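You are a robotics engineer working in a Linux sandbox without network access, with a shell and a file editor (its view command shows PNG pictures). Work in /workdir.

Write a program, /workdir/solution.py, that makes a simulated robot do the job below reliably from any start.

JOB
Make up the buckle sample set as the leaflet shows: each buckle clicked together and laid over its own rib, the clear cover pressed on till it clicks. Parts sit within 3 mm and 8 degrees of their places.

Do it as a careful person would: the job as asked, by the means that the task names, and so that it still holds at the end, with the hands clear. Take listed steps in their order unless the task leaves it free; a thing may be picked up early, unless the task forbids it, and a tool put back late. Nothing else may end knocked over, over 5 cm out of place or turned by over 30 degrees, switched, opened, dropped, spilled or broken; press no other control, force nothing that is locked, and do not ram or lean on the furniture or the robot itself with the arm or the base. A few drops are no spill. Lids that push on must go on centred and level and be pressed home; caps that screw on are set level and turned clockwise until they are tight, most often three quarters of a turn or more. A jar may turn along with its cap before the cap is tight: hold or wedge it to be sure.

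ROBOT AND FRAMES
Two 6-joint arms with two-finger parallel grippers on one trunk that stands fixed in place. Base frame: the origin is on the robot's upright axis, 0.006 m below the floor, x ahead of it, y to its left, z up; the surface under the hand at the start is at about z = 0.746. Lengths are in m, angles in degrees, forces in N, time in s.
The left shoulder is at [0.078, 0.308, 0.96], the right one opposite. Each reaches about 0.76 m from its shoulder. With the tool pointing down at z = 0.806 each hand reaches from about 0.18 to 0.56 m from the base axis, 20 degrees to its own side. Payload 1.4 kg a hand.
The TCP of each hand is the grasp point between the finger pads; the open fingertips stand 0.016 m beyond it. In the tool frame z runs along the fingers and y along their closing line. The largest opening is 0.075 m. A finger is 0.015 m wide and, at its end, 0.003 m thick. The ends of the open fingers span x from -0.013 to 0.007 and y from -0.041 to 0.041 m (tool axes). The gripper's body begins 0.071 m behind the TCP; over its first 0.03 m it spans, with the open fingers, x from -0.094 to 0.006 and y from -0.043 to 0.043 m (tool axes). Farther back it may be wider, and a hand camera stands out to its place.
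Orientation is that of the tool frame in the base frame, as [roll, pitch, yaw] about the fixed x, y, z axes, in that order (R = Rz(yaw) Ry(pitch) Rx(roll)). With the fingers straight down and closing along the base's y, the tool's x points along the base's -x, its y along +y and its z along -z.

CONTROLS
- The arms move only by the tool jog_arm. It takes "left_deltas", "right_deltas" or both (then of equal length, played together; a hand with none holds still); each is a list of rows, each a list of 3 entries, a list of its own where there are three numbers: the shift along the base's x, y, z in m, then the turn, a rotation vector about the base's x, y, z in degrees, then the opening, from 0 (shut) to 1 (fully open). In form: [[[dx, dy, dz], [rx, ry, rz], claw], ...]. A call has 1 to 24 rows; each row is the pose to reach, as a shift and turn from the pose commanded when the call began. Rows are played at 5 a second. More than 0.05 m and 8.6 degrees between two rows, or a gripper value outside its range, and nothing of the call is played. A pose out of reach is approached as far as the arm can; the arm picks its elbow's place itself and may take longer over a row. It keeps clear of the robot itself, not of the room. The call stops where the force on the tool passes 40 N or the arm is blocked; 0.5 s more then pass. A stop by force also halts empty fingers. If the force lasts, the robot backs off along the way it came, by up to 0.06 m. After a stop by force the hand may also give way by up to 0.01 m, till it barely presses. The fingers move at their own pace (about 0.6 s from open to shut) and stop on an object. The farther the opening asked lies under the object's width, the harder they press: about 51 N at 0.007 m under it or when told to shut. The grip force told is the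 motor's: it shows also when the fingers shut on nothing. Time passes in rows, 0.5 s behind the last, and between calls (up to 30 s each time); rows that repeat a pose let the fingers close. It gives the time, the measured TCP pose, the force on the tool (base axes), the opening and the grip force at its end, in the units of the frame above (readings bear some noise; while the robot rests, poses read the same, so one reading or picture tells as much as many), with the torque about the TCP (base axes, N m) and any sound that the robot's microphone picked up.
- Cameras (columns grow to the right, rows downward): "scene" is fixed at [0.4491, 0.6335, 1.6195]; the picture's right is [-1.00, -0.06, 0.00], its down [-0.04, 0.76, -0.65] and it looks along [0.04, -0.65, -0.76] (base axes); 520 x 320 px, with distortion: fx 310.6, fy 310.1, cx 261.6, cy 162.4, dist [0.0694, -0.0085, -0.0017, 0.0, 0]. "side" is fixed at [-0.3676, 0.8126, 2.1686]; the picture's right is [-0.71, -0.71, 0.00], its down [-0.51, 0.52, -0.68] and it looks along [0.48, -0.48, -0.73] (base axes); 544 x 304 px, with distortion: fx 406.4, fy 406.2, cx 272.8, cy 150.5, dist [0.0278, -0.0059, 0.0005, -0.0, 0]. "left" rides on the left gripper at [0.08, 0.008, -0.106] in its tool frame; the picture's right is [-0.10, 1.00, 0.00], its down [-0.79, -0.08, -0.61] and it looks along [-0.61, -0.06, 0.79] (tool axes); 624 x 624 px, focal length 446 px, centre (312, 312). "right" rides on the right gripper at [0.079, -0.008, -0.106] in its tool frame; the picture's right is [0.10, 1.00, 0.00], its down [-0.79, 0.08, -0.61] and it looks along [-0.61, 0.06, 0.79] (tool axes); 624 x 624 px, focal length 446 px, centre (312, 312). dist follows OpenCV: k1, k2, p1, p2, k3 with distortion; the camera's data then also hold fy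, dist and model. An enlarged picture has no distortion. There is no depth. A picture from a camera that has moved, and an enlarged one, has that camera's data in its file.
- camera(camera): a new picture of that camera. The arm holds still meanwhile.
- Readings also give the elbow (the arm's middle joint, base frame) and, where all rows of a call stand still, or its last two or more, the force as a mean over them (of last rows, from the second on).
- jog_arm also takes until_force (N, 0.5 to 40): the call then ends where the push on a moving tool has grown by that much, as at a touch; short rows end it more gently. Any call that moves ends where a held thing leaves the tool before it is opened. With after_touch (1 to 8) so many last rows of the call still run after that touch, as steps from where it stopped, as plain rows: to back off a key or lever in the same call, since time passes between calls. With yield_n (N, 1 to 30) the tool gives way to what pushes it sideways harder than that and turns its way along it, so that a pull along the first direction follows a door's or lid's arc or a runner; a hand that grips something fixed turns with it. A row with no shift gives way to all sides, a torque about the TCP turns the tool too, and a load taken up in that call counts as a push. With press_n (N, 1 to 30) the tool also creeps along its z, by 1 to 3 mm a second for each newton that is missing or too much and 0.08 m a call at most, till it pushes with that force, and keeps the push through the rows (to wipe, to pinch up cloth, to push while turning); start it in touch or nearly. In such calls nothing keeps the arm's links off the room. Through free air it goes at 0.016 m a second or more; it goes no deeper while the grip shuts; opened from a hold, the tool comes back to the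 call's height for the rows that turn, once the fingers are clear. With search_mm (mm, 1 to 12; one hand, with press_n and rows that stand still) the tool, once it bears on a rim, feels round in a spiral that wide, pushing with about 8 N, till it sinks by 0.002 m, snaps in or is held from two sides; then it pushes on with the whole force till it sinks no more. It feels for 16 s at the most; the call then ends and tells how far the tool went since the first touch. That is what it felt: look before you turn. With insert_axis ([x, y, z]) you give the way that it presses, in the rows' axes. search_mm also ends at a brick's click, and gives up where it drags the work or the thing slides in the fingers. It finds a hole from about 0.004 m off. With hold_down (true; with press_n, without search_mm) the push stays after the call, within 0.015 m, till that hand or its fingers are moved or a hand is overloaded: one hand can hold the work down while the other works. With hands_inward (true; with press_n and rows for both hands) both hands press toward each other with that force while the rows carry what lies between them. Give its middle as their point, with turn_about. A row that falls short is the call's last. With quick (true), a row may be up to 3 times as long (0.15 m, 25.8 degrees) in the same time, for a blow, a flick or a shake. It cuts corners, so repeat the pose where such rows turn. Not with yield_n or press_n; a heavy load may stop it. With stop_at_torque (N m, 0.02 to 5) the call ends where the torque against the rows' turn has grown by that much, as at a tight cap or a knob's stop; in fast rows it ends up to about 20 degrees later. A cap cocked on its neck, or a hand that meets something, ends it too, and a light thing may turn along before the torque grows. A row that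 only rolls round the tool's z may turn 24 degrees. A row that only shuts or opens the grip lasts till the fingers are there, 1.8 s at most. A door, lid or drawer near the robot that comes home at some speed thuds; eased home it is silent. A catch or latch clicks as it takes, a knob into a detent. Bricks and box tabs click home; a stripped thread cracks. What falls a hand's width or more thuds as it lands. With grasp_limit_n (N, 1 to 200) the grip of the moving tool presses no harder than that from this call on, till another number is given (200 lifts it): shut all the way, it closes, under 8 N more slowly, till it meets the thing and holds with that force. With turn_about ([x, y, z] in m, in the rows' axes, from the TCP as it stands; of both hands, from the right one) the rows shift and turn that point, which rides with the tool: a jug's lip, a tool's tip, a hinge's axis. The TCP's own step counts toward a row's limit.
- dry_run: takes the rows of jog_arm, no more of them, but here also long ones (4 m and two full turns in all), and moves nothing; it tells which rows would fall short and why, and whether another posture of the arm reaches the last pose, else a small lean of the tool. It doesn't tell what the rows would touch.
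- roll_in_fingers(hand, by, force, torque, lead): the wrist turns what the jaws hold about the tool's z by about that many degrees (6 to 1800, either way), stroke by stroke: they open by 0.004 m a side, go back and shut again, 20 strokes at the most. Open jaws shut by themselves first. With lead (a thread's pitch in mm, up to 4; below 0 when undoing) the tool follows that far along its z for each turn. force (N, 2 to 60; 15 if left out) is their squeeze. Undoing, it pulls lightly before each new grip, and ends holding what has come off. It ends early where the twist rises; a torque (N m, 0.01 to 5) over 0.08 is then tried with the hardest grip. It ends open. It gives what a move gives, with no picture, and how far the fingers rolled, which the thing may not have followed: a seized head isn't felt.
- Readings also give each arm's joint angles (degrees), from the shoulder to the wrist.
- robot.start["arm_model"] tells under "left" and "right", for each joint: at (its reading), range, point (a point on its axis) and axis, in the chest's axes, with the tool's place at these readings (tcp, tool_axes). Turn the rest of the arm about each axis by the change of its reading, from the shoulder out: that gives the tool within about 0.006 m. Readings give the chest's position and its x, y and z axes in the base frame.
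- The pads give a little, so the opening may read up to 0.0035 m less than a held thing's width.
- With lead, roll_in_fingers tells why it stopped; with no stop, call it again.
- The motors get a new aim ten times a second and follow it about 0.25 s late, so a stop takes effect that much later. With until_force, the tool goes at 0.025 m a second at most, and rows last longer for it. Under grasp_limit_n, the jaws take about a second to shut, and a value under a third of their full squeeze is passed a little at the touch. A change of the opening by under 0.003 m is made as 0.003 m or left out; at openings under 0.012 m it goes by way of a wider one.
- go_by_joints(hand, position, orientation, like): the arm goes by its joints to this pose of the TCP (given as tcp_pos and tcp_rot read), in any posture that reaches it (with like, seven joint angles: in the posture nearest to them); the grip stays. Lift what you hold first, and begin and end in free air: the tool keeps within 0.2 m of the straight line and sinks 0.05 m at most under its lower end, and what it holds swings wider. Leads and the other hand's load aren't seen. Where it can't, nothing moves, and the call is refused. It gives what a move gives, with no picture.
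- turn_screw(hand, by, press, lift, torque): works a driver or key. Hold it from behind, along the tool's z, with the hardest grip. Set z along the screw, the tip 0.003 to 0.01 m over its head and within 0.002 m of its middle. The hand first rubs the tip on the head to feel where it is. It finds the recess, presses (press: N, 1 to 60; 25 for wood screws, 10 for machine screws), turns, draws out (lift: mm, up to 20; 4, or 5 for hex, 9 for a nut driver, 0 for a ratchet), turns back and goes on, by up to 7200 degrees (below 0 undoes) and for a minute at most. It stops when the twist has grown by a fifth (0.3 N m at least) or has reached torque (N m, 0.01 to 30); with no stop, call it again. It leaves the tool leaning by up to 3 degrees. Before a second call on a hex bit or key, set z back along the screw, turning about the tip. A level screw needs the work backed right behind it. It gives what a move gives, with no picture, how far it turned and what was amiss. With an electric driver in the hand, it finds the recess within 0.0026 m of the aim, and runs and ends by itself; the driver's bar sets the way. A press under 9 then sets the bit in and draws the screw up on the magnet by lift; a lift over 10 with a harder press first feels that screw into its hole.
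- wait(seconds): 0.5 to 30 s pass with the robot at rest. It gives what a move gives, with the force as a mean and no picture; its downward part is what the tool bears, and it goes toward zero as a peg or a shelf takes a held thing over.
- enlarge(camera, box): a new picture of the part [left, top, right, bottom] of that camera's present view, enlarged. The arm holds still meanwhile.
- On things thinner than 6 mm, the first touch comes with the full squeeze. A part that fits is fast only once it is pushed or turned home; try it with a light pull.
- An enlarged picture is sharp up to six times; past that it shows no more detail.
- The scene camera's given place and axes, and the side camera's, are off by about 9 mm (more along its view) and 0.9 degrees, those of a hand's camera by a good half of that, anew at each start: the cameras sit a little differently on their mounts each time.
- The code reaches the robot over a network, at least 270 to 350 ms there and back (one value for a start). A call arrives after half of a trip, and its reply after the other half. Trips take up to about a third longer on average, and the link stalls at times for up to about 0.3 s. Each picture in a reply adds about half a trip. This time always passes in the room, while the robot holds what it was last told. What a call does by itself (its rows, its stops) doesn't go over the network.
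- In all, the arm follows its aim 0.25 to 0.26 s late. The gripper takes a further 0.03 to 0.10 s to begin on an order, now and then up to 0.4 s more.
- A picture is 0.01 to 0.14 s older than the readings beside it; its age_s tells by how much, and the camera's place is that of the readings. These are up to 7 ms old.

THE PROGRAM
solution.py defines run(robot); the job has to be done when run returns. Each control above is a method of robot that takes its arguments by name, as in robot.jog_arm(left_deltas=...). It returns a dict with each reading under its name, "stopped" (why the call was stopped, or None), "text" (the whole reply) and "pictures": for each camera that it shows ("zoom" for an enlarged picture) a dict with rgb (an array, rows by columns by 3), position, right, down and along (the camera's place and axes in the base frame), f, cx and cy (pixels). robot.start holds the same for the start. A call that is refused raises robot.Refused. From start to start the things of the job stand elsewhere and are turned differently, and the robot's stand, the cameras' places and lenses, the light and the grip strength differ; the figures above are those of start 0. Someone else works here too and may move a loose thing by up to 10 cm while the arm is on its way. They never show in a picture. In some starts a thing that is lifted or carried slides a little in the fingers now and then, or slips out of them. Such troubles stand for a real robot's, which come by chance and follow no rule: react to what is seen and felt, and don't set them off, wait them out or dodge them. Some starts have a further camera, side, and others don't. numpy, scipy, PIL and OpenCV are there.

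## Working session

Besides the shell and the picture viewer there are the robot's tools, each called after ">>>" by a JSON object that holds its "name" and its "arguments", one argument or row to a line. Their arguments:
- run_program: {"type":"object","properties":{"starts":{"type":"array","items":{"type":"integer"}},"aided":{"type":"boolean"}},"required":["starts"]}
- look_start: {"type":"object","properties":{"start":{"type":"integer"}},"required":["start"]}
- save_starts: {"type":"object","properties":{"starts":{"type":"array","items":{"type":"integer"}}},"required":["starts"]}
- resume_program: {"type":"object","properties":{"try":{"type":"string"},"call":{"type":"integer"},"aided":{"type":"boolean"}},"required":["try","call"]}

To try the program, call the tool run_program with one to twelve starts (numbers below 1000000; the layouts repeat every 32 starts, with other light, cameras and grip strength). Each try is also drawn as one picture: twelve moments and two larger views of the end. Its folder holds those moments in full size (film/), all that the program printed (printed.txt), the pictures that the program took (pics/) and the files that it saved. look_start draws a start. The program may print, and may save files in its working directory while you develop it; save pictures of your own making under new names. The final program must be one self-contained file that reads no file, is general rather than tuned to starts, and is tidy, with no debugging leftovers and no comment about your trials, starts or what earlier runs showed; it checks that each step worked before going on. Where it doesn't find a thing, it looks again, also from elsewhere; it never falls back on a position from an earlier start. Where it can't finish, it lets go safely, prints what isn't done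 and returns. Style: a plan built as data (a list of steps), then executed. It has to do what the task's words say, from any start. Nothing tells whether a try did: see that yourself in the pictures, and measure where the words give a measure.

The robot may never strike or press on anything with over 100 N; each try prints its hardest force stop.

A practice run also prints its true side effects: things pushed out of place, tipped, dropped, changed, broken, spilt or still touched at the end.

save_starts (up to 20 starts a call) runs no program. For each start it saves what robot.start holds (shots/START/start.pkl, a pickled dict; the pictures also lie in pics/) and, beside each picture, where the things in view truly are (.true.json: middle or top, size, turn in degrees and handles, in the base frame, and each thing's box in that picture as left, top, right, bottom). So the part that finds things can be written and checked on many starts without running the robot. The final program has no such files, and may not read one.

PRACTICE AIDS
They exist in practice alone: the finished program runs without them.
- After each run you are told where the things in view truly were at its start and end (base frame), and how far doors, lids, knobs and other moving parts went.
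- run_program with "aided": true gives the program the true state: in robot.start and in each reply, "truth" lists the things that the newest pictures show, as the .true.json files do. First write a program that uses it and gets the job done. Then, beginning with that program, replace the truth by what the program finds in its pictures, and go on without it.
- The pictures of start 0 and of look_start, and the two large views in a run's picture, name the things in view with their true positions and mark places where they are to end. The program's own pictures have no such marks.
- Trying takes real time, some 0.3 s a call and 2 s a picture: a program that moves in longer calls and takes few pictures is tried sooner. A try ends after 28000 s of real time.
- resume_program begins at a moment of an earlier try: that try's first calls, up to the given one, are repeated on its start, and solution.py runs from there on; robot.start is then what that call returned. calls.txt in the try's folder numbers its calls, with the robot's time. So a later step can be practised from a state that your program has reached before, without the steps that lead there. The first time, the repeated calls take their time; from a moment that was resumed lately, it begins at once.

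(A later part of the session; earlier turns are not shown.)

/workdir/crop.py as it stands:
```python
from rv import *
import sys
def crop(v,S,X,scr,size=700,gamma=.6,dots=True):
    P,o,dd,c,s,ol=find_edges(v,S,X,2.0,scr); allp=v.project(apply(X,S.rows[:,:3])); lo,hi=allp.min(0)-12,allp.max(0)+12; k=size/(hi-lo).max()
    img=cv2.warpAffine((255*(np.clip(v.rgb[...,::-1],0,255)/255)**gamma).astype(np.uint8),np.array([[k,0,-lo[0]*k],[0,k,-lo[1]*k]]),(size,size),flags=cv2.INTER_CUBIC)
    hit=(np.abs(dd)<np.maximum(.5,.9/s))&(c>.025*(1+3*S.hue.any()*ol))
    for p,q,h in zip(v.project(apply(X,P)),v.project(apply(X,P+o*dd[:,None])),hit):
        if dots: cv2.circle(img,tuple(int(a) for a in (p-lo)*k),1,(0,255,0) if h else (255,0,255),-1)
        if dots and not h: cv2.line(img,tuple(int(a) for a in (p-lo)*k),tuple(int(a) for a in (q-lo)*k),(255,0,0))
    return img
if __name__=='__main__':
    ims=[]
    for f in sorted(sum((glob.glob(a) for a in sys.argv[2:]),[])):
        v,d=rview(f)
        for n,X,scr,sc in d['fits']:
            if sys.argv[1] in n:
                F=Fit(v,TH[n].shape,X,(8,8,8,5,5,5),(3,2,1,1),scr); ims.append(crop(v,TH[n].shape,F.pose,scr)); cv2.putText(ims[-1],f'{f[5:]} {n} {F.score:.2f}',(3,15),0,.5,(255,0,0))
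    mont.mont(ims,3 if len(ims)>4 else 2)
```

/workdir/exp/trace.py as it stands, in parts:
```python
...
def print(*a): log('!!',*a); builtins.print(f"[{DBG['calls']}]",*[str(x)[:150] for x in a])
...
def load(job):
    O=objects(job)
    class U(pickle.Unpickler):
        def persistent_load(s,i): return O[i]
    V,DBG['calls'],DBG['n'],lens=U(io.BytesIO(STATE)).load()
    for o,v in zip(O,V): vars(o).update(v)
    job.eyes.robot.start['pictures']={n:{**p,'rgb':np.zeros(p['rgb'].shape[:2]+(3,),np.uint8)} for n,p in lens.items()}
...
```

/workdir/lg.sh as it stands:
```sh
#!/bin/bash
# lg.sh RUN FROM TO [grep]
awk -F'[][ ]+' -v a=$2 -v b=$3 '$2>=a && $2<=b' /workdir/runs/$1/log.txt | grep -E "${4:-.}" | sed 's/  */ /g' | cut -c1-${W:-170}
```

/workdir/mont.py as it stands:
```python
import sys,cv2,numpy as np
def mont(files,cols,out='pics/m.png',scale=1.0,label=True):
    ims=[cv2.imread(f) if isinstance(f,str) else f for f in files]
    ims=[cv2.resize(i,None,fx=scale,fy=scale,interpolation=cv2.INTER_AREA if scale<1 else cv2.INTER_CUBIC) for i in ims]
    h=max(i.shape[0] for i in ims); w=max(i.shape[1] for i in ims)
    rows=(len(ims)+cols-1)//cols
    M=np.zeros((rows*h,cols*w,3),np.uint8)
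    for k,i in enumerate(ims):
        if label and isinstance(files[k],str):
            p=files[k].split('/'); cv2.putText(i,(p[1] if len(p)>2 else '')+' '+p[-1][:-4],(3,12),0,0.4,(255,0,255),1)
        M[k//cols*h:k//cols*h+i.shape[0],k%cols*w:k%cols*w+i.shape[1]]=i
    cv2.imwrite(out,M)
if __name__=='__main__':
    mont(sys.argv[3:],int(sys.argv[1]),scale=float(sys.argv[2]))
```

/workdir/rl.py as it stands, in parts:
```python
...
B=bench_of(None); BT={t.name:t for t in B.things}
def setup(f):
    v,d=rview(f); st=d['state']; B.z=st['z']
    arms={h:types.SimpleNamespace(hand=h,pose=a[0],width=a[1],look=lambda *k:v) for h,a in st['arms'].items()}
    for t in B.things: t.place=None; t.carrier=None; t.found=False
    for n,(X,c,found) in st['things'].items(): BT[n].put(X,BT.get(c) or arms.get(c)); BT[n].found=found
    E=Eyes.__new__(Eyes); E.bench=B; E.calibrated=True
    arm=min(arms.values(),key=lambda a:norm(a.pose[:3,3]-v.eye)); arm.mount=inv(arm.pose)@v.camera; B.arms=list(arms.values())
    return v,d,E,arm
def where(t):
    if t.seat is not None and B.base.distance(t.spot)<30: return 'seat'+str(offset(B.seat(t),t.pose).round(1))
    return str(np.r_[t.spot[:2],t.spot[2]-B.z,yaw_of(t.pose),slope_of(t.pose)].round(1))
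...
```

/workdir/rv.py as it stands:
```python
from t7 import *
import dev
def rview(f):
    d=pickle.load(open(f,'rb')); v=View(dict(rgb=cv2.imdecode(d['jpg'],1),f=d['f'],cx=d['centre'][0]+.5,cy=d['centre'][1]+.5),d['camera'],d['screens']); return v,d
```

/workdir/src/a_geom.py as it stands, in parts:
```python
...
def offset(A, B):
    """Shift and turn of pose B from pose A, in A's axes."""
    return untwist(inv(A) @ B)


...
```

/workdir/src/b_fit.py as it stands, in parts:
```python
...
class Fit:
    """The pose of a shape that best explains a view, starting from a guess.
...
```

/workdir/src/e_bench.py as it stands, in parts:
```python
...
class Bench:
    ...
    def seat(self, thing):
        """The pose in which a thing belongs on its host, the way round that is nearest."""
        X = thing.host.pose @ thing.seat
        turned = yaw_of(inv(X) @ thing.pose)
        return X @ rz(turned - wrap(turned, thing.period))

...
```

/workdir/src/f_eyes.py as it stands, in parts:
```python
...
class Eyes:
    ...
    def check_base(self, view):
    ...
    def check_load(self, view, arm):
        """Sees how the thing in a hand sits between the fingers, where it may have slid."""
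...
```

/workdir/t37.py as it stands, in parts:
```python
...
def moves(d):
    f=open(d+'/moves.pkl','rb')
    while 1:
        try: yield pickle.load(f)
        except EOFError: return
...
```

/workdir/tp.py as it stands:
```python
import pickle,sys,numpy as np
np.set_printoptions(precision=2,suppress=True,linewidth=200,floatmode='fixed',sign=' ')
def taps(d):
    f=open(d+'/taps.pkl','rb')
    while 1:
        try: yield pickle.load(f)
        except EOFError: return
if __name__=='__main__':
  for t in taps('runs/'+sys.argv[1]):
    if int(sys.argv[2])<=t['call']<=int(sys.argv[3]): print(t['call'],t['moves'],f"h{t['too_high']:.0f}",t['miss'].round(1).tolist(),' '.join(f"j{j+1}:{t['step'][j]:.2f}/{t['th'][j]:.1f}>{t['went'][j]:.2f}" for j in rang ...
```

```bash
cd /workdir && python3 tp.py 046_start91 90 135 | cut -c1-200; python3 mont.py 3 1 runs/046_start91/v03[6789].jpg runs/046_start91/v072.jpg runs/046_start91/v085.jpg; ./lg.sh 046_start91 395 420;  ./lg.sh 046_start91 362 400; python3 - <<'E'
import pickle,numpy as np
np.set_printoptions(precision=1,suppress=True,linewidth=200)
f=open('/workdir/runs/046_start91/moves.pkl','rb'); i=0
while i<75:
    m=pickle.load(f); i+=1
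    if i>36: print(i,m[0],m[1],'q0',m[2],'goal',m[3][-1],'miss',m[4]-m[3][-1],'F',m[6])
E
```

```text
92 1 h-1 [0.1, 12.1, -0.2, -1.0, 0.0, -0.2] j2:0.00/3.0>-0.11 j3:-5.65/1.6>0.52 j4:1.38/1.9>-0.05 j5:-0.26/1.8>-0.20
93 2 h-2 [-0.6, 13.6, -0.1, -0.7, 0.2, -0.3] j3:-5.93/1.9>-0.03 j4:1.31/2.1>0.25
95 4 h-1 [-0.0, 10.4, -0.2, -1.2, 0.1, -0.3] j3:-5.20/2.1>-1.29 j4:1.37/2.4>0.88 j5:-0.17/1.8>-0.19
96 5 h4 [-0.5, 10.8, -0.2, -1.0, 0.3, -0.3] j3:-4.82/1.9>0.32 j4:1.01/2.1>0.20
98 7 h-4 [-0.2, 12.7, -0.2, -0.9, 0.2, -0.3] j2:0.00/3.0>-0.12 j3:-5.74/2.1>-0.12 j4:1.33/2.4>0.28 j5:-0.18/1.8>-0.22
99 8 h-2 [-0.7, 13.8, -0.1, -0.6, 0.5, -0.4] j3:-5.78/2.4>0.20 j4:1.15/2.6>0.71
101 10 h-3 [0.4, 13.5, -0.1, -0.7, 0.1, -0.2] j3:-5.76/2.6>-0.54 j4:1.22/2.5>1.40 j5:-0.36/1.7>-0.33
102 11 h1 [-1.0, 19.3, 0.3, 0.8, 0.6, -0.3] j3:-6.04/2.7>-0.42 j4:0.32/2.3>0.76
106 2 h2 [0.5, 10.9, -0.1, -0.9, 0.2, -0.2] j2:0.00/3.0>0.12 j3:-5.13/2.9>-0.49 j4:1.32/2.0>0.29 j5:-0.36/1.8>-0.30
108 4 h1 [0.1, 10.0, -0.1, -0.9, 0.1, -0.1] j2:0.00/3.0>-0.11 j3:-4.76/3.0>0.09 j4:1.19/2.3>0.40 j5:-0.23/1.8>-0.20
109 5 h2 [-0.1, 12.5, -0.0, -0.4, 0.4, -0.2] j3:-4.97/3.2>0.10 j4:0.88/2.5>0.80 j5:-0.21/1.9>-0.31
112 8 h7 [1.0, 14.5, 0.1, 0.1, 0.2, -0.2] j1:-0.29/1.2>-0.24 j2:0.00/3.0>0.18 j3:-5.18/3.2>-0.43 j4:0.67/2.3>0.68
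114 10 h3 [-0.2, 9.4, -0.2, -1.1, 0.1, 0.1] j3:-4.81/3.2>0.08 j4:1.34/2.2>0.47 j6:-0.32/1.8>-0.50
115 11 h3 [-0.9, 12.3, -0.1, -0.4, 0.1, -0.4] j3:-5.05/3.2>0.31 j4:0.98/2.3>0.45 j6:0.16/1.8>0.20
118 1 h-3 [0.5, 9.4, -0.2, -1.2, 0.1, -0.1] j3:-4.77/3.2>0.67 j4:1.32/2.5>0.27 j5:-0.31/1.8>-0.19
121 4 h-0 [0.0, 12.3, -0.1, -0.6, 0.2, -0.1] j3:-5.22/3.2>0.44 j4:1.09/2.7>0.44 j5:-0.24/1.9>-0.30
122 5 h-0 [-1.2, 16.1, 0.1, 0.2, 0.5, -0.2] j3:-5.66/3.2>-0.24 j4:0.68/2.9>0.75
124 7 h-3 [-0.1, 15.7, 0.1, 0.1, 0.2, -0.1] j2:0.00/3.0>-0.17 j3:-5.65/3.2>0.03 j4:0.76/2.7>0.32 j5:-0.28/1.8>-0.29
125 8 h-1 [-0.9, 17.6, 0.2, 0.6, 0.5, -0.2] j2:0.00/3.0>0.15 j3:-5.80/3.2>-0.53 j4:0.52/3.0>0.59
127 10 h-0 [0.5, 12.2, -0.1, -0.5, 0.1, -0.1] j1:0.00/1.3>0.15 j3:-4.94/3.2>0.09 j4:0.92/2.9>0.42 j5:-0.38/1.8>-0.42
128 11 h1 [0.2, 14.8, 0.1, 0.1, 0.6, -0.3] j1:-0.36/1.3>-0.27 j3:-5.16/3.2>-0.39 j4:0.59/3.1>0.29 j5:0.48/1.5>0.41 j6:-0.19/1.6>-0.20
131 1 h-3 [-0.4, 11.5, -0.2, -0.9, 0.1, -0.2] j3:-5.28/3.2>-0.32 j4:1.24/3.4>1.07
132 2 h-0 [-0.7, 16.4, 0.1, 0.3, 0.2, -0.2] j3:-5.56/3.2>0.29 j4:0.54/3.1>0.52 j6:-0.18/1.6>-0.20
134 4 h-3 [-0.3, 13.6, -0.1, -0.4, 0.2, 0.1] j3:-5.53/3.2>-0.56 j4:1.04/3.1>0.69 j6:-0.46/1.5>-0.30
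135 5 h-1 [-0.8, 15.5, 0.0, 0.1, 0.1, -0.2] j3:-5.49/3.2>0.71 j4:0.66/3.0>0.43
[395 931] locate l v069 base:0.98/217 red housing:1.00/114 seat[-0.27 0.11 -0. -0.01 0. -0.99]
[395 931] STEP lay the green housing over its rib cpu 40
[395 931] choose green housing ('left', 'yaw', 90, 'x', 0, 'tilt', 0, 65.0, None)
[397 937] locate l v070 green housing:0.97/137 [429. 159.7 -1.4 -63.6 0.4]
[399 944] land [-2.58 1.73 -0.13] [-0.39 0.57 -0.06] F [-0.8 -0.7 0.1]
[400 946] grip 40.2
[401 946] take width 40.2 41
[403 952] watch v072 base:0.99/184 green housing:0.99/98 seat[ 0.42 2.22 6.36 12.55 0.39 -0.91] B [ 360.4 1.6 0.1 -128.6 0.3]
[416 984] watch v073 base:0.95/373 green housing:0.99/76 seat[-1.91 -7.46 18.92 2.75 -0.76 0.1 ] B [ 357.9 3. 1. -128.7 0.5]
[362 861] grip 33.0
[367 876] STEP lay the red housing over its rib cpu 38
[367 876] choose red housing ('left', 'yaw', 90, 'x', 0, 'tilt', 0, 58.0, None)
[369 879] locate l v061 red housing:1.00/124 [ 319.1 121.9 -1.2 -130. 0.4]
[372 889] land [-2.29 1.96 -0.36] [ 0.15 0.73 -0.26] F [ 0.3 -0.5 -0.4]
[373 890] grip 33.1
[374 890] take width 33.1 34
[376 896] watch v063 base:0.97/178 red housing:1.00/103 seat[-1.5 2.02 18.91 1.27 0.08 0.26] B [ 362.2 -0.6 0.2 -130.2 0.1]
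[379 902] watch v064 base:0.97/172 red housing:1.00/103 seat[ 0.54 4.11 18.06 2.39 -0.59 0.3 ] B [ 362.9 -0.3 -0. -130.1 0.1]
[382 907] watch v065 base:0.99/169 red housing:1.00/106 seat[-0.61 6.66 22.24 2.21 -0.31 0.31] B [ 362.6 0.1 -0.3 -130.1 0.2]
[385 912] watch v066 base:0.99/169 red housing:1.00/106 seat[-0.8 6.36 22.17 2.44 -0.36 0.22] B [ 362.6 -0.4 -0.2 -130. 0.1]
[389 920] watch v067 base:0.99/172 red housing:1.00/105 seat[-0.35 5.91 22.35 2.5 -0.7 0.35] B [ 362.5 -0.2 -0.3 -130. 0.1]
[391 924] watch v068 base:0.98/214 red housing:1.00/85 seat[ 0.02 0.37 0.97 -0.91 -0.94 -1.1 ] B [ 359. 2.3 -0.1 -128.7 0. ]
[395 931] locate l v069 base:0.98/217 red housing:1.00/114 seat[-0.27 0.11 -0. -0.01 0. -0.99]
[395 931] STEP lay the green housing over its rib cpu 40
[395 931] choose green housing ('left', 'yaw', 90, 'x', 0, 'tilt', 0, 65.0, None)
[397 937] locate l v070 green housing:0.97/137 [429. 159.7 -1.4 -63.6 0.4]
[399 944] land [-2.58 1.73 -0.13] [-0.39 0.57 -0.06] F [-0.8 -0.7 0.1]
[400 946] grip 40.2
37 left slide q0 [-35.9  56.8  63.3  56.3   0.3   5. ] goal [-36.3  75.3  30.8  83.3   0.5   3.9] miss [ 0.2 -0.7  0.5 -0.4 -0.1 -0. ] F [-3.1  1.5 -0.3]
38 left slide q0 [-36.1  74.5  31.8  83.1   0.2   3.8] goal [-36.3  75.3  30.8  83.3   0.5   3.9] miss [ 0.2 -0.3 -0.5 -0.  -0.2 -0. ] F [-1.8 -0.1  0.3]
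39 left slide q0 [-36.1  75.1  29.3  84.3   0.1   3.8] goal [-36.3  75.3  30.8  83.3   0.5   3.9] miss [ 0.2 -0.3  0.6 -0.3 -0.3 -0. ] F [-2.4  1.5 -0.2]
40 left slide q0 [-36.1  75.   31.5  83.9   0.1   3.8] goal [-36.3  75.3  30.8  83.3   0.5   3.9] miss [ 0.2 -0.4  0.5 -0.2 -0.2  0.1] F [ 1.6 -1.2  0.1]
41 left slide q0 [-36.   74.9  30.3  85.3  -0.1   3.9] goal [-36.3  75.1  30.8  83.6   0.5   3.9] miss [ 0.2 -0.2  1.2 -0.7 -0.2  0.1] F [-1.9  1.4 -0.3]
42 left dip q0 [-36.1  75.   32.   82.9   0.3   4. ] goal [-36.1  73.8  32.   82.9   0.3   4. ] miss [ 0.  -0.   0.  -0.1  0.   0. ] F [ 0.7 -0.9  0.5]
43 left slide q0 [-36.1  73.9  31.5  83.1  -0.    4. ] goal [-36.3  75.1  30.8  83.6   0.5   3.9] miss [ 0.2 -0.7  0.2 -0.2 -0.2  0.1] F [ 0.1  0.7 -0.9]
44 left slide q0 [-36.   74.4  31.2  84.5  -0.2   4.1] goal [-36.3  75.1  30.8  83.6   0.5   3.9] miss [ 0.3  0.5 -0.2  0.4 -0.1  0.2] F [ 1.8 -0.8 -0.5]
45 left dip q0 [-36.   75.6  30.6  83.9   0.4   4.1] goal [-36.   73.7  30.6  83.9   0.4   4.1] miss [ 0.1 -0.1  0.7  0.  -0.1 -0. ] F [ 2.2 -2.5  0.2]
46 left slide q0 [-36.2  73.8  30.9  84.6   0.3   4.1] goal [-36.3  75.1  30.8  83.6   0.5   3.9] miss [ 0.1 -1.2  0.5 -0.5 -0.2  0.2] F [-0.1 -0.6 -0.9]
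47 left slide q0 [-36.1  73.9  31.7  83.9   0.3   3.8] goal [-36.3  75.2  30.8  83.6   0.5   3.8] miss [ 0.2 -0.1 -0.  -0.3 -0.1  0.1] F [ 1.7 -1.5 -0.3]
48 left dip q0 [-36.1  75.2  31.4  83.6   0.2   3.9] goal [-36.1  74.   31.4  83.6   0.2   3.9] miss [ 0.  -0.1  0.2 -0.1 -0.1  0. ] F [ 0.5 -0.1 -0.1]
49 left slide q0 [-36.1  74.   31.6  83.5   0.1   3.9] goal [-36.3  75.2  30.8  83.6   0.5   3.8] miss [ 0.2 -0.7  0.7 -0.2 -0.2  0.1] F [0.  0.  0.5]
50 left slide q0 [-36.1  74.4  31.7  84.6   0.    3.9] goal [-36.3  75.2  30.8  83.6   0.5   3.8] miss [ 0.2 -0.5  1.2  0.1 -0.2  0.1] F [-2.5  2.3 -0.5]
51 left slide q0 [-36.1  74.7  31.5  84.6   0.    3.9] goal [-36.3  75.2  30.8  83.6   0.5   3.8] miss [ 0.2 -0.3 -0.2  0.3 -0.1  0.1] F [-2.3  0.7  0.7]
52 left slide q0 [-36.2  74.8  30.3  84.6   0.4   3.8] goal [-36.4  75.1  30.8  83.6   0.6   3.9] miss [ 0.1 -0.3  0.4 -0.3 -0.1 -0.1] F [0.2 0.2 0.3]
53 left slide q0 [-36.2  74.8  31.2  84.9   0.4   3.6] goal [-36.4  75.1  30.8  83.6   0.6   3.9] miss [ 0.1 -0.4  0.7 -0.1 -0.1  0.2] F [ 1.4 -2.  -0.8]
54 left slide q0 [-36.2  74.8  31.6  84.6   0.4   3.8] goal [-36.4  75.1  30.8  83.6   0.6   3.9] miss [ 0.1 -0.3  0.3 -0.6 -0.2 -0.1] F [-0.1 -0.7 -0.6]
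55 left slide q0 [-36.2  74.7  32.8  84.3   0.4   3.5] goal [-36.4  75.1  30.8  83.6   0.6   3.9] miss [ 0.2 -0.2 -0.3 -0.3 -0.1  0.2] F [-1.8  0.  -0.8]
56 left slide q0 [-36.2  74.8  30.6  84.4   0.4   3.5] goal [-36.4  75.1  30.8  83.6   0.6   3.8] miss [ 0.1  0.2 -1.3  0.8 -0.2  0.2] F [-3.7  1.8 -0.5]
57 left slide q0 [-36.2  75.2  29.2  85.1   0.4   3.6] goal [-36.4  75.1  30.8  83.6   0.6   3.8] miss [ 0.1  0.1 -0.7  0.3 -0.2 -0.2] F [-2.5  2.2 -0.4]
58 left slide q0 [-36.2  75.1  29.6  84.8   0.4   3.6] goal [-36.4  75.1  30.8  83.6   0.6   3.8] miss [ 0.1 -0.1  0.1  0.2 -0.2 -0.2] F [ 0.8 -0.4 -0.5]
59 left slide q0 [-36.2  75.1  31.3  85.1   0.4   3.6] goal [-36.4  75.1  30.8  83.6   0.6   3.8] miss [ 0.2 -0.  -0.  -0.2 -0.2 -0.2] F [1.9 0.3 0.4]
60 left dip q0 [-36.2  75.2  29.8  84.9   0.4   3.6] goal [-36.2  78.3  29.8  84.9   0.4   3.6] miss [-0.  -0.5  0.   0.1 -0.  -0. ] F [ 1.9 -1.1  2.8]
61 left dip q0 [-36.2  77.8  29.8  85.    0.4   3.6] goal [-36.2  75.2  29.8  85.    0.4   3.6] miss [ 0.  -0.2  0.4  0.   0.   0. ] F [ 1.7 -1.2 -0.4]
62 left slide q0 [-36.2  75.   30.2  85.    0.4   3.6] goal [-36.3  75.1  30.8  83.7   0.6   3.8] miss [ 0.1 -0.2  0.6  0.1 -0.2 -0.2] F [-1.8  0.6 -0.6]
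63 left slide q0 [-36.   75.1  30.2  85.1   0.2   3.9] goal [-36.3  75.1  30.8  83.7   0.6   3.8] miss [ 0.2 -0.2 -0.5  0.5 -0.1  0.1] F [ 0.1  0.2 -0.3]
64 left slide q0 [-36.1  74.9  31.2  85.    0.1   4. ] goal [-36.3  75.1  30.8  83.7   0.6   3.8] miss [ 0.2 -0.2 -0.2  0.2 -0.   0.2] F [-1.3  0.4 -0.9]
65 left slide q0 [-36.1  75.1  29.5  85.2   0.1   3.8] goal [-36.3  75.1  30.8  83.7   0.6   3.8] miss [ 0.2 -0.3  1.5 -0.8 -0.  -0. ] F [ 0.5 -0.2 -0.9]
66 left dip q0 [-36.1  74.8  32.3  83.    0.6   3.8] goal [-36.1  72.3  32.3  83.    0.6   3.8] miss [ 0.   0.3 -0.3  0.  -0.  -0. ] F [-1.6  0.1  0.3]
67 left dip q0 [-36.1  72.6  32.   83.    0.6   3.8] goal [-36.1  74.1  32.   83.    0.6   3.8] miss [ 0.  -0.3  0.2  0.   0.   0. ] F [-2.5  1.   0.5]
68 left slide q0 [-36.   73.8  32.2  83.    0.6   3.8] goal [-36.3  75.1  30.8  83.7   0.7   3.8] miss [ 0.2 -0.8  0.3 -0.2 -0.   0. ] F [-3.8  2.5  0.5]
69 left slide q0 [-35.9  74.3  31.1  84.6   0.    3.8] goal [-36.3  75.1  30.8  83.7   0.7   3.8] miss [ 0.2 -0.3 -0.1  0.3 -0.1  0. ] F [ 1.6 -2.1  0.6]
70 left slide q0 [-36.   75.   30.5  84.7   0.    3.8] goal [-36.3  75.1  30.8  83.7   0.7   3.8] miss [ 0.3 -0.1  0.5  0.3 -0.3  0. ] F [-2.9  2.4  0.2]
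71 left slide q0 [-36.3  74.9  31.1  85.2   0.5   4.1] goal [-36.3  75.1  30.8  83.7   0.7   3.8] miss [ 0.  -0.2  0.1 -0.1 -0.1  0.2] F [ 0.  -1.5  0. ]
72 left slide q0 [-36.3  75.1  29.9  84.7   0.5   3.8] goal [-36.4  75.1  30.8  83.7   0.7   3.8] miss [ 0.  -0.3  0.5  0.5 -0.1  0. ] F [ 2.3 -3.   0.2]
73 left slide q0 [-36.3  75.   31.6  85.    0.5   3.8] goal [-36.4  75.1  30.8  83.7   0.7   3.8] miss [ 0.1 -0.2 -0.8  0.4 -0.2  0. ] F [ 0.5 -0.4 -0.3]
74 left slide q0 [-36.3  75.1  28.4  85.3   0.5   3.8] goal [-36.4  75.1  30.8  83.7   0.7   3.8] miss [ 0.1 -0.2  0.3  0.2 -0.1  0. ] F [ 1.7 -1.6  0.9]
75 left slide q0 [-36.3  75.1  29.6  84.9   0.5   3.8] goal [-36.4  75.1  30.8  83.7   0.7   3.8] miss [ 0.1 -0.3  0.7 -0.1 -0.1  0. ] F [ 1.3 -1.1 -1.2]
```

View /workdir/pics/m.png

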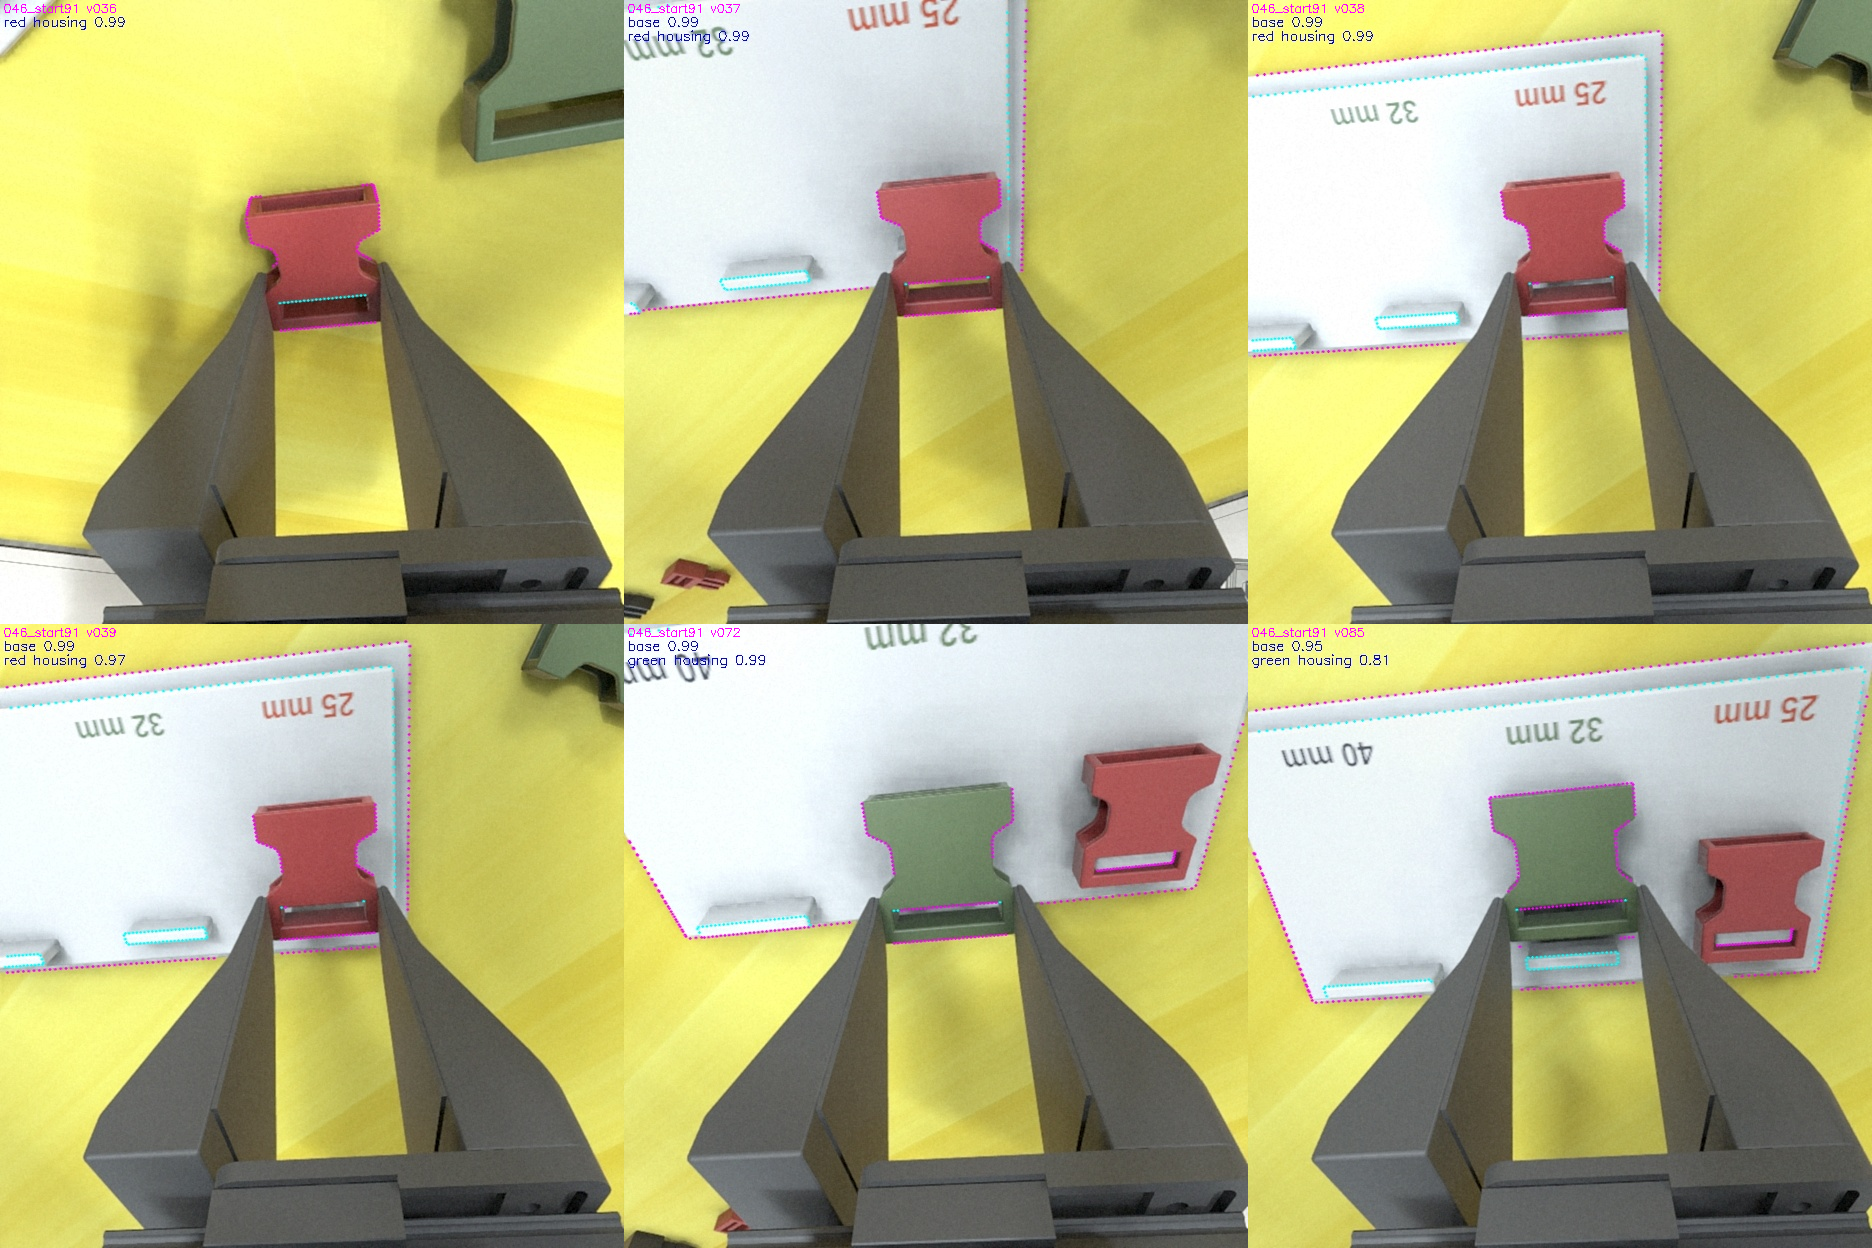

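```bash
cd /workdir && sed -n '/^def leeway/,/^$/p' src/a_geom.py; grep -n JOINT_M src/a_geom.py; ./lg.sh 046_start95 205 420 | grep -v -E 'search|grip|land|^\S+ \S+ (red|green|black|cover|base)' | cut -c1-170 | head -80
```

```text
def leeway(hand, T):
    """Least distance of any joint from its limit at this pose; not above zero out of reach."""
    q = inverse(hand, T)
    return min((q - JOINT_MIN).min(), (JOINT_MAX - q).min())
109:JOINT_MIN = np.array([-120, -60, STRAIGHT + 17, -88, -88, -118])
110:JOINT_MAX = np.array([120, 118, 160, 88, 88, 118])
151:    bend = max(np.arccos(np.clip(cosine, -1, 1)), np.radians(JOINT_MIN[2] - STRAIGHT))
161:    return min((q - JOINT_MIN).min(), (JOINT_MAX - q).min())
[208 515] take width 48.0 49
[211 526] watch v069 base:0.95/224 black tongue:0.97/97 seat[-12.09 1.3 20.04 -0.34 3.84 -0.39] B [ 369.1 -5.1 3.1 -133.1 0.1]
[214 532] watch v070 base:0.95/220 black tongue:0.99/93 seat[-12.03 -0.82 20.35 0.08 3.83 0.4 ] B [ 368.7 -4.5 2.9 -133. 0.1]
[216 537] watch v071 base:0.92/142 black tongue:0.77/137 seat[ 0.79 0.94 -1.68 0.49 0.25 0.29] B [ 367.9 -4.2 3.2 -132.9 0.2]
[218 542] watch v072 base:0.94/181 black tongue:0.76/140 seat[ 0.63 4.02 -3.41 -5.89 0.46 -0.81] B [ 369.7 -6.6 2.9 -133.3 0.2]
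[220 547] watch v073 base:0.98/180 black tongue:0.97/79 seat[ 0.28 12.36 -3.16 -5.94 0.59 -2.28] B [ 369.7 -7.1 2.6 -133.2 0.3]
[220 547] !! line up the black tongue: the black tongue is not held as it was
[220 547] STEP let go safely cpu 63
[226 565] STEP check the housings cpu 63
[231 569] spot v077 missing ['black housing']
[231 569] locate r v077 black housing:0.19/49 black tongue:0.01/38 seat[ 0.6 -0.02 -0. -0. 0. 0.91]
[231 569] inspect seat[ 0.17 -0.23 -0. -0. -0. 0.02] seat[-0.38 0.45 -0. -0. -0. -0.07] seat[ 0.6 -0.02 -0. -0. 0. 0.91]
[231 569] !! check the housings: the black housing is not where it was
[231 569] STEP let go safely cpu 86
[233 599] STEP find the parts cpu 86
[237 604] spot v080 missing []
[237 604] STEP lay the black housing over its rib cpu 92
[237 604] choose black housing ('right', 'yaw', 90, 'x', 0, 'tilt', 0, 73.0, None)
[239 616] locate r v081 black housing:0.99/145 [ 351.2 -211.8 -2.3 -132.5 0.4]
[243 624] take width 48.8 49
[245 630] watch v083 base:0.99/113 black housing:1.00/133 seat[-1.15 -1.4 19.29 0.12 0.43 0.11] B [ 368.1 -8.1 0.1 -133.2 0.1]
[249 638] watch v084 base:1.00/110 black housing:1.00/129 seat[-3.3 1.32 17.77 1.26 0.58 -0.18] B [ 367.4 -8.1 0. -133. 0.1]
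[251 641] watch v085 base:1.00/110 black housing:1.00/128 seat[-2.68 1.33 17.77 1.18 0.62 0.3 ] B [ 367.4 -8. 0. -133.2 0.1]
[254 646] watch v086 base:1.00/113 black housing:1.00/128 seat[-2.92 0.42 18.14 1.08 0.68 0.25] B [ 367.6 -8. -0. -133. 0.1]
[256 650] watch v087 base:1.00/99 black housing:1.00/102 seat[ 1.06 0.15 1.37 0.25 -2.02 0.9 ] B [ 361.8 -10.8 -0.1 -133.6 0.1]
[260 658] locate r v088 base:0.98/222 black housing:1.00/106 seat[ 0.9 0.12 0. -0. 0. 0.76]
[260 658] STEP check the housings cpu 97
[262 662] locate r v089 base:0.89/334 red housing:1.00/75 green housing:1.00/71 black housing:0.97/108 seat[ 1.17 -0. -0. -0. 0. 0.97]
[262 662] inspect seat[ 0.04 -0.17 -0. -0. -0. 0.01] seat[-0.63 0.45 -0. -0. -0. -0.18] seat[ 1.17 -0. -0. -0. 0. 0.97]
[262 662] STEP line up the black tongue cpu 97
[262 662] choose black tongue ('right', 'yaw', 90, 'x', 0, 'tilt', 0, 73.0, None)
[266 667] spot v092 missing ['black tongue']
[266 667] locate r v092 black housing:0.35/83 black tongue:0.30/31 [ 315.8 -177.7 -0.2 -133.8 0.6]
[266 667] take width 72.8 49
[266 667] !! line up the black tongue: the black tongue is not where it was
[266 667] STEP let go safely cpu 117
[268 692] STEP find the parts cpu 117
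[276 697] spot v099 missing ['black tongue']
[283 697] spot v106 missing ['black tongue']
[290 740] spot v112 missing ['black tongue']
[299 778] spot v119 missing ['black tongue']
[305 812] spot v122 missing ['black tongue']
[314 825] spot v129 missing ['black tongue']
[321 846] spot v134 missing []
[321 846] STEP clear the base cpu 221
[321 846] choose black tongue ('left', 'yaw', 90, 'x', 0, 'tilt', 0, 73.0, array([ 259., 64., -171.]))
[323 864] locate l v135 base:0.93/252 black tongue:0.79/295 seat[ -2.25 -10.48 -0.09 0.5 0.01 -1.21]
[327 881] take width 47.8 49
[332 897] STEP check the housings cpu 230
[336 911] locate r v137 base:0.88/328 red housing:1.00/75 green housing:1.00/72 black housing:0.97/109 seat[ 1.19 0.01 -0. -0. 0. 0.94]
[336 911] inspect seat[ 0.08 -0.16 -0. -0. -0. -0.03] seat[-0.48 0.39 -0. -0. -0. -0.07] seat[ 1.19 0.01 -0. -0. 0. 0.94]
[336 911] STEP line up the black tongue cpu 231
[336 911] choose black tongue ('left', 'yaw', 90, 'x', 0, 'tilt', 0, 73.0, array([ 287., 93., -133.]))
[340 926] locate l v138 black tongue:0.93/261 [ 262.5 51.6 -1.7 -170.3 0.1]
[345 937] take width 48.2 49
[350 951] choose black tongue ('right', 'yaw', 90, 'x', 0, 'tilt', 0, 73.0, None)
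[354 964] locate r v140 black tongue:1.00/274 [ 288.6 93.1 1.7 -132.8 0.6]
[358 972] take width 48.0 49
[360 977] watch v142 base:1.00/205 black tongue:0.98/143 seat[-10.75 1.86 20.51 0.22 3.43 0.34] B [ 363.2 -9.1 1.4 -133.8 0.2]
[362 981] watch v143 base:0.99/205 black tongue:0.99/144 seat[-11.89 0.88 20.73 -0.13 3.7 0.35] B [ 363.4 -9. 1.5 -133.8 0.2]
[364 985] watch v144 base:0.98/134 black tongue:0.99/170 seat[ 0.62 0.79 -0.69 -0.27 0.13 0.35] B [ 362.7 -9.1 1.4 -133.8 0.3]
[366 990] watch v145 base:0.96/168 black tongue:1.00/141 seat[ 0.39 11.4 -0.59 -0.04 0.1 -1.52] B [ 363. -10. 1.6 -133.8 0.2]
[370 998] locate r v146 base:0.96/230 black tongue:1.00/193 seat[ 0.45 10.85 0.09 0.51 0. -1.34]
[370 998] STEP push the black tongue in cpu 236
[373 1006] locate r v147 base:1.00/229 black housing:0.94/138 black tongue:0.75/272 seat[-0.33 10.12 0.07 0.5 0. -1.83]
[378 1027] locate r v148 base:0.99/432 black housing:0.79/121 black tongue:0.91/153 seat[ 0.16 35.2 0.3 0.5 -0. -0.11]
[378 1027] STEP click the black buckle shut cpu 250
[380 1037] locate r v149 base:0.98/446 black housing:0.97/111 black tongue:0.91/151 seat[ 0.2 35.27 0.3 0.5 -0. -0.04]
[384 1047] < jog_arm ['heard: snap']
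[386 1052] STEP check the buckles cpu 251
[388 1058] locate r v150 base:0.86/332 red housing:1.00/78 green housing:1.00/73 black housing:0.96/67 seat[ 0.8 -0.39 -0. -0. 0. -0.02]
[388 1058] inspect seat[ 0.07 0.18 -0. -0. -0. 0.21] seat[-0.45 0.02 -0. -0. 0. -0.22] seat[ 0.8 -0.39 -0. -0. 0. -0.02]
[388 1058] STEP press the cover on cpu 252
[388 1058] choose cover ('right', 'yaw', 270, 'x', 0, 'tilt', 40, 71.6, array([500., -90., 48.]))
[390 1063] locate r v151 cover:0.86/232 [641.9 -61.8 0.4 87.8 0.4]
[398 1080] take width 47.0 47.6
[403 1095] choose cover ('right', 'yaw', 270, 'x', 0, 'tilt', 0, 71.6, None)
[405 1099] locate r v153 cover:0.97/232 [500.1 -87.1 -0.9 48.6 0.1]
[410 1109] take width 47.2 47.6
[412 1115] watch v155 base:0.99/432 cover:0.97/115 seat[11.34 -1.72 28.09 -0.41 -3.43 -0.49] B [ 367.6 -12.9 0.7 -132.3 0. ]
```

```bash
cd /workdir && python3 mont.py 4 .75 runs/046_start95/v07[0-4].jpg runs/046_start95/v089.jpg runs/046_start95/v135.jpg runs/046_start95/v090.jpg;  ./lg.sh 046_start95 218 232
```

```text
[218 542] watch v072 base:0.94/181 black tongue:0.76/140 seat[ 0.63 4.02 -3.41 -5.89 0.46 -0.81] B [ 369.7 -6.6 2.9 -133.3 0.2]
[220 547] watch v073 base:0.98/180 black tongue:0.97/79 seat[ 0.28 12.36 -3.16 -5.94 0.59 -2.28] B [ 369.7 -7.1 2.6 -133.2 0.3]
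[220 547] !! line up the black tongue: the black tongue is not held as it was
[220 547] STEP let go safely cpu 63
[221 550] grip 48.0
[226 565] STEP check the housings cpu 63
[229 569] search v075 black housing [420. 39. 741.] 0.03 59
[229 569] search v075 black tongue [420. 39. 741.] 0.06 101
[230 569] search v076 black housing [401. -21. 741.] 0.59 60
[230 569] search v076 black tongue [401. -21. 741.] 0.36 113
[231 569] search v077 black housing [368. 9. 741.] 0.09 59
[231 569] search v077 black tongue [368. 9. 741.] 0.0 89
[231 569] spot v077 missing ['black housing']
[231 569] locate r v077 black housing:0.19/49 black tongue:0.01/38 seat[ 0.6 -0.02 -0. -0. 0. 0.91]
[231 569] inspect seat[ 0.17 -0.23 -0. -0. -0. 0.02] seat[-0.38 0.45 -0. -0. -0. -0.07] seat[ 0.6 -0.02 -0. -0. 0. 0.91]
[231 569] !! check the housings: the black housing is not where it was
[231 569] STEP let go safely cpu 86
```

View /workdir/pics/m.png

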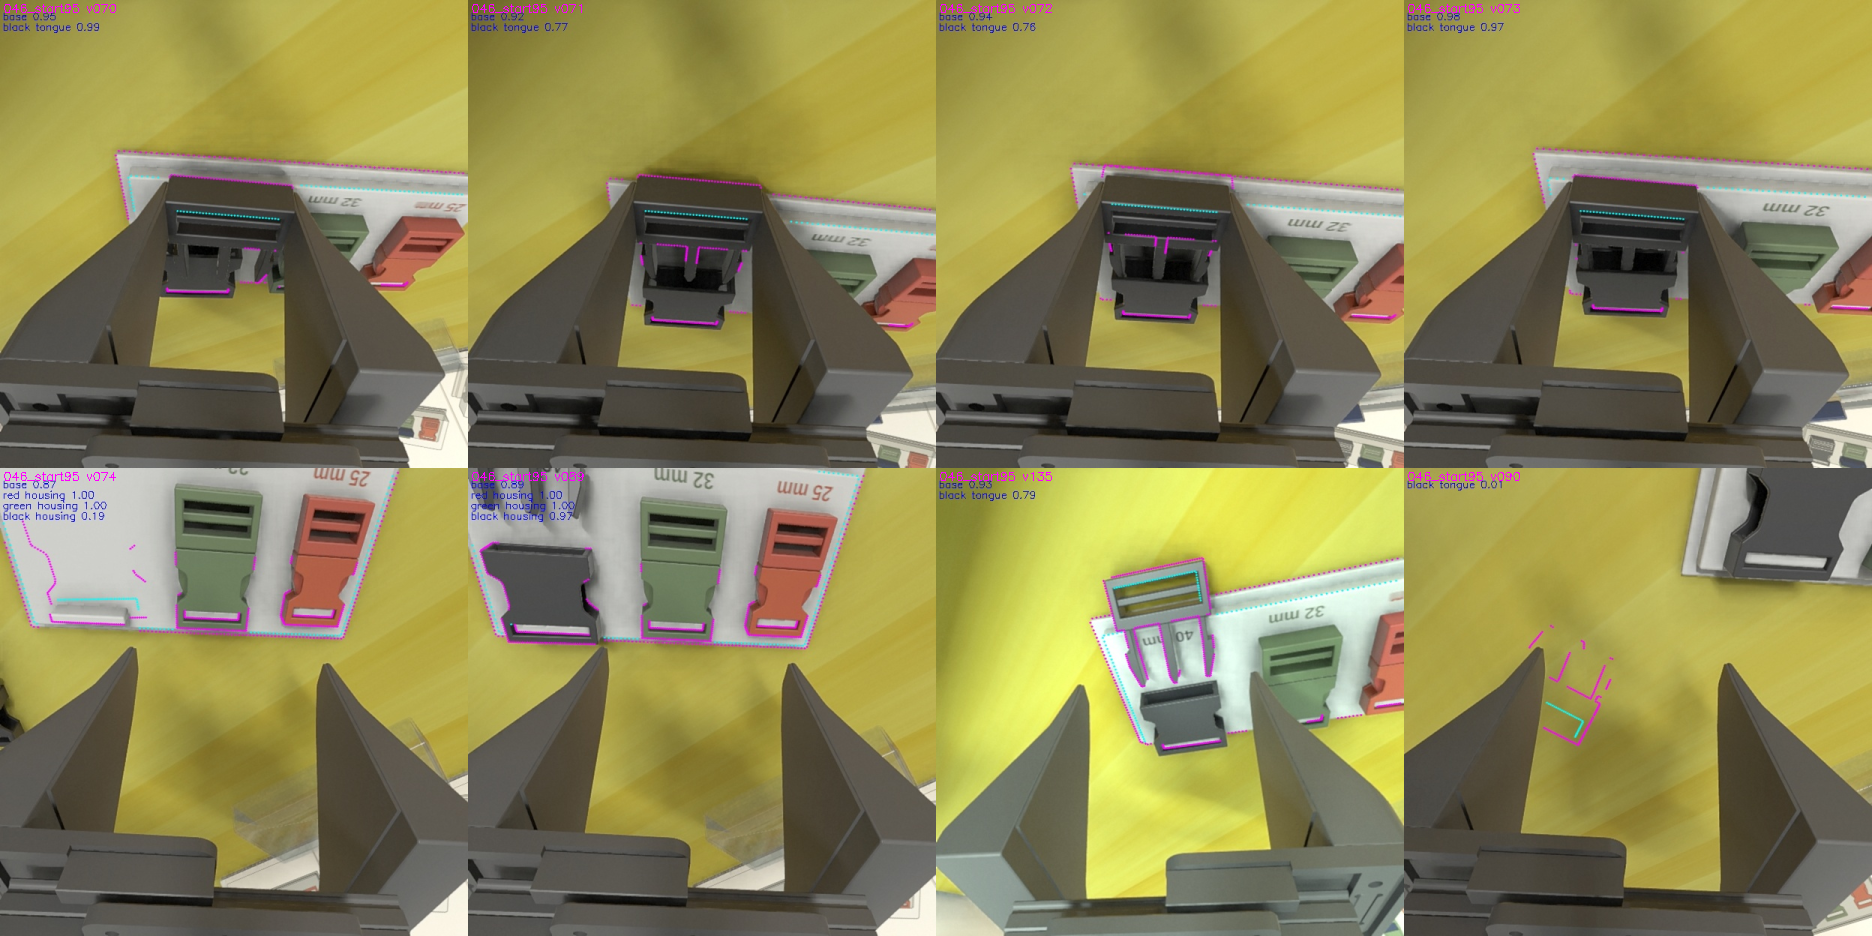

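```bash
cd /workdir && cat > t43.py <<'E'
from rl import *
for f in sys.argv[1:]:
    v,d,E,arm=setup('runs/'+f+'.pkl'); t=B.load(arm); E.check_base(v); X0=t.pose
    fits=[]; _i=Fit.__init__
    def fi(s,*a,**k): _i(s,*a,**k); fits.append(s)
    Fit.__init__=fi
    try: E.check_load(v,arm)
    except Trouble as e: print(e)
    Fit.__init__=_i
    print(f,where(t))
    for F in fits[:1]+sorted(fits[1:],key=lambda F:-F.merit*F.score)[:5]: print(f'  {F.score:.2f}/{F.count} m{F.merit:.2f} e{F.evidence:.3f}',offset(X0,F.pose).round(1),offset(B.seat(t),F.pose).round(1))
E
python3 t43.py 046_start95/v070 046_start95/v071 046_start95/v072 046_start95/v073; python3 crop.py 'black tongue' 'runs/046_start95/v07[0-3].pkl'; cat t33.py | head -30
```

```text
046_start95/v070 seat[-12.5  -1.8  21.9  -0.6   3.8   0.4]
  0.99/92 m0.37 e0.070 [ 0.   0.1 -0.   0.1  0.  -0. ] [-12.5  -1.8  21.9  -0.6   3.8   0.4]
046_start95/v071 seat[ 0.3 -0.5 -0.3 -0.1  0.3  0.3]
  0.76/136 m0.33 e0.080 [ 0. -0.  0.  0. -0. -0.] [ 0.3 -0.5 -0.3 -0.1  0.3  0.3]
  0.76/136 m0.33 e0.079 [ 0.   0.1  0.   0.3 -0.1 -0.1] [ 0.3 -0.4 -0.3  0.2  0.2  0.2]
  0.76/136 m0.33 e0.079 [ 0.  -0.   0.1  0.3 -0.1 -0.1] [ 0.3 -0.5 -0.2  0.1  0.1  0.2]
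  0.69/141 m0.33 e0.082 [ 0.   7.1 -3.  12.  -0.2 -0.1] [ 0.3  6.6 -3.3 11.9  0.1  0.1]
  0.68/142 m0.33 e0.083 [ 0.   7.4 -3.4 11.8  0.1  0.1] [ 0.3  6.9 -3.7 11.7  0.4  0.4]
  0.64/133 m0.32 e0.076 [  0.1  -9.    4.7 -10.3   0.    0.1] [  0.5  -9.4   4.4 -10.5   0.3   0.4]
046_start95/v072 seat[-0.   2.4 -1.7 -6.7  0.5 -0.7]
  0.53/114 m0.22 e0.046 [ 0.   0.1 -0.   0.   0.   0. ] [ 0.1  8.6  0.1 -0.3  0.3 -1.1]
  0.76/139 m0.37 e0.090 [ 0.  -6.1 -1.8 -6.3  0.1  0.4] [-0.   2.4 -1.7 -6.7  0.5 -0.7]
  0.63/166 m0.33 e0.093 [  1.8   9.1 -12.5  -1.3   0.1   0.2] [  2.   17.5 -12.5  -1.6   0.4  -0.9]
  0.62/168 m0.33 e0.094 [  1.9   9.5 -12.8  -0.9   0.1   0.3] [  2.1  17.9 -12.8  -1.3   0.4  -0.9]
  0.67/124 m0.30 e0.069 [-0.4  0.7  0.8  8.5  1.2  1.2] [-0.3  9.3  0.9  8.1  1.4  0.1]
  0.67/124 m0.30 e0.068 [-0.  -0.1  2.2  9.6  0.4  0.5] [ 0.1  8.4  2.3  9.3  0.6 -0.7]
046_start95/v073 seat[ 0.1 17.1  0.7  1.   0.4 -2.5]
  0.47/119 m0.28 e0.062 [-0.2 -0.3  0.2 -0.1  0.  -0. ] [-0.3 11.1 -1.9 -6.6  0.6 -2.3]
  1.00/78 m0.37 e0.063 [-0.1  5.3  3.5  7.5 -0.  -0.2] [ 0.1 17.1  0.7  1.   0.4 -2.5]
  0.82/115 m0.40 e0.086 [  3.1  -2.1  -0.7 -15.2   0.   -0.1] [  2.9   9.1  -2.6 -21.6   0.9  -2.3]
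  0.82/111 m0.40 e0.084 [  0.   -1.9  -0.8 -15.1   0.1  -0.1] [ -0.2   9.4  -2.7 -21.6   0.9  -2.4]
  0.82/111 m0.40 e0.084 [  0.   -2.1  -0.7 -15.1   0.1  -0.1] [ -0.2   9.3  -2.6 -21.6   0.9  -2.4]
  0.86/80 m0.36 e0.063 [-1.8 -3.7  6.3 -4.  -0.1 -0.4] [ -2.    8.6   4.6 -10.4   0.5  -2.7]
# check_load: expected fit against the slid alternative
from rl import *
import os
from multiprocessing import Pool
def ev(f): return f.merit*(f.count+60)
def one(a):
    run_,n=a
    try: v,d,E,arm=setup(f'runs/{run_}/v{n}.pkl')
    except Exception as e: return None
    thing=B.load(arm)
    if thing is None: return None
    fit_from = partial(Fit, v, thing.shape, screens=E.screens(thing))
    fit = fit_from(thing.pose, (2, 2, 2, 1, 1, 1), (1.5, 1, 1))
    if fit.score>=0.9: return None
    pads = inv(thing.place) @ shift(z=TIP - 5)
    slid = [thing.pose @ pads @ shift(x, 0, z) @ ry(pitch) @ inv(pads) for x, z, pitch in itertools.product((-4, 0, 4), (-2, 3), (-12, 0, 12))]
    other = best(fit_from(X, (6, 8, 8, 8, 8, 4), (3, 2, 1, 1)) for X in slid)
    if other.score>fit.score+0.1:
        return f'{run_} {n} {thing.name:14s} {fit.score:.2f}/{fit.count} -> {other.score:.2f}/{other.count} ev {ev(other)/max(ev(fit),1):.2f} hits {other.score*other.count/max(fit.score*fit.count,1):.2f} {offset(fit.pose@pads,other.pose@pads).round(1)}'
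if __name__=='__main__':
    jobs=[]
    for pat in sys.argv[1:]:
        for r in sorted(glob.glob('runs/'+pat)):
            if not os.path.exists(r+'/log.txt'): continue
            for f in sorted(glob.glob(r+'/v*.pkl')): jobs.append((r[5:],f[-7:-4]))
    with Pool(os.cpu_count()) as p:
        for r in p.imap(one,jobs,8):
            if r: print(r,flush=True)
```

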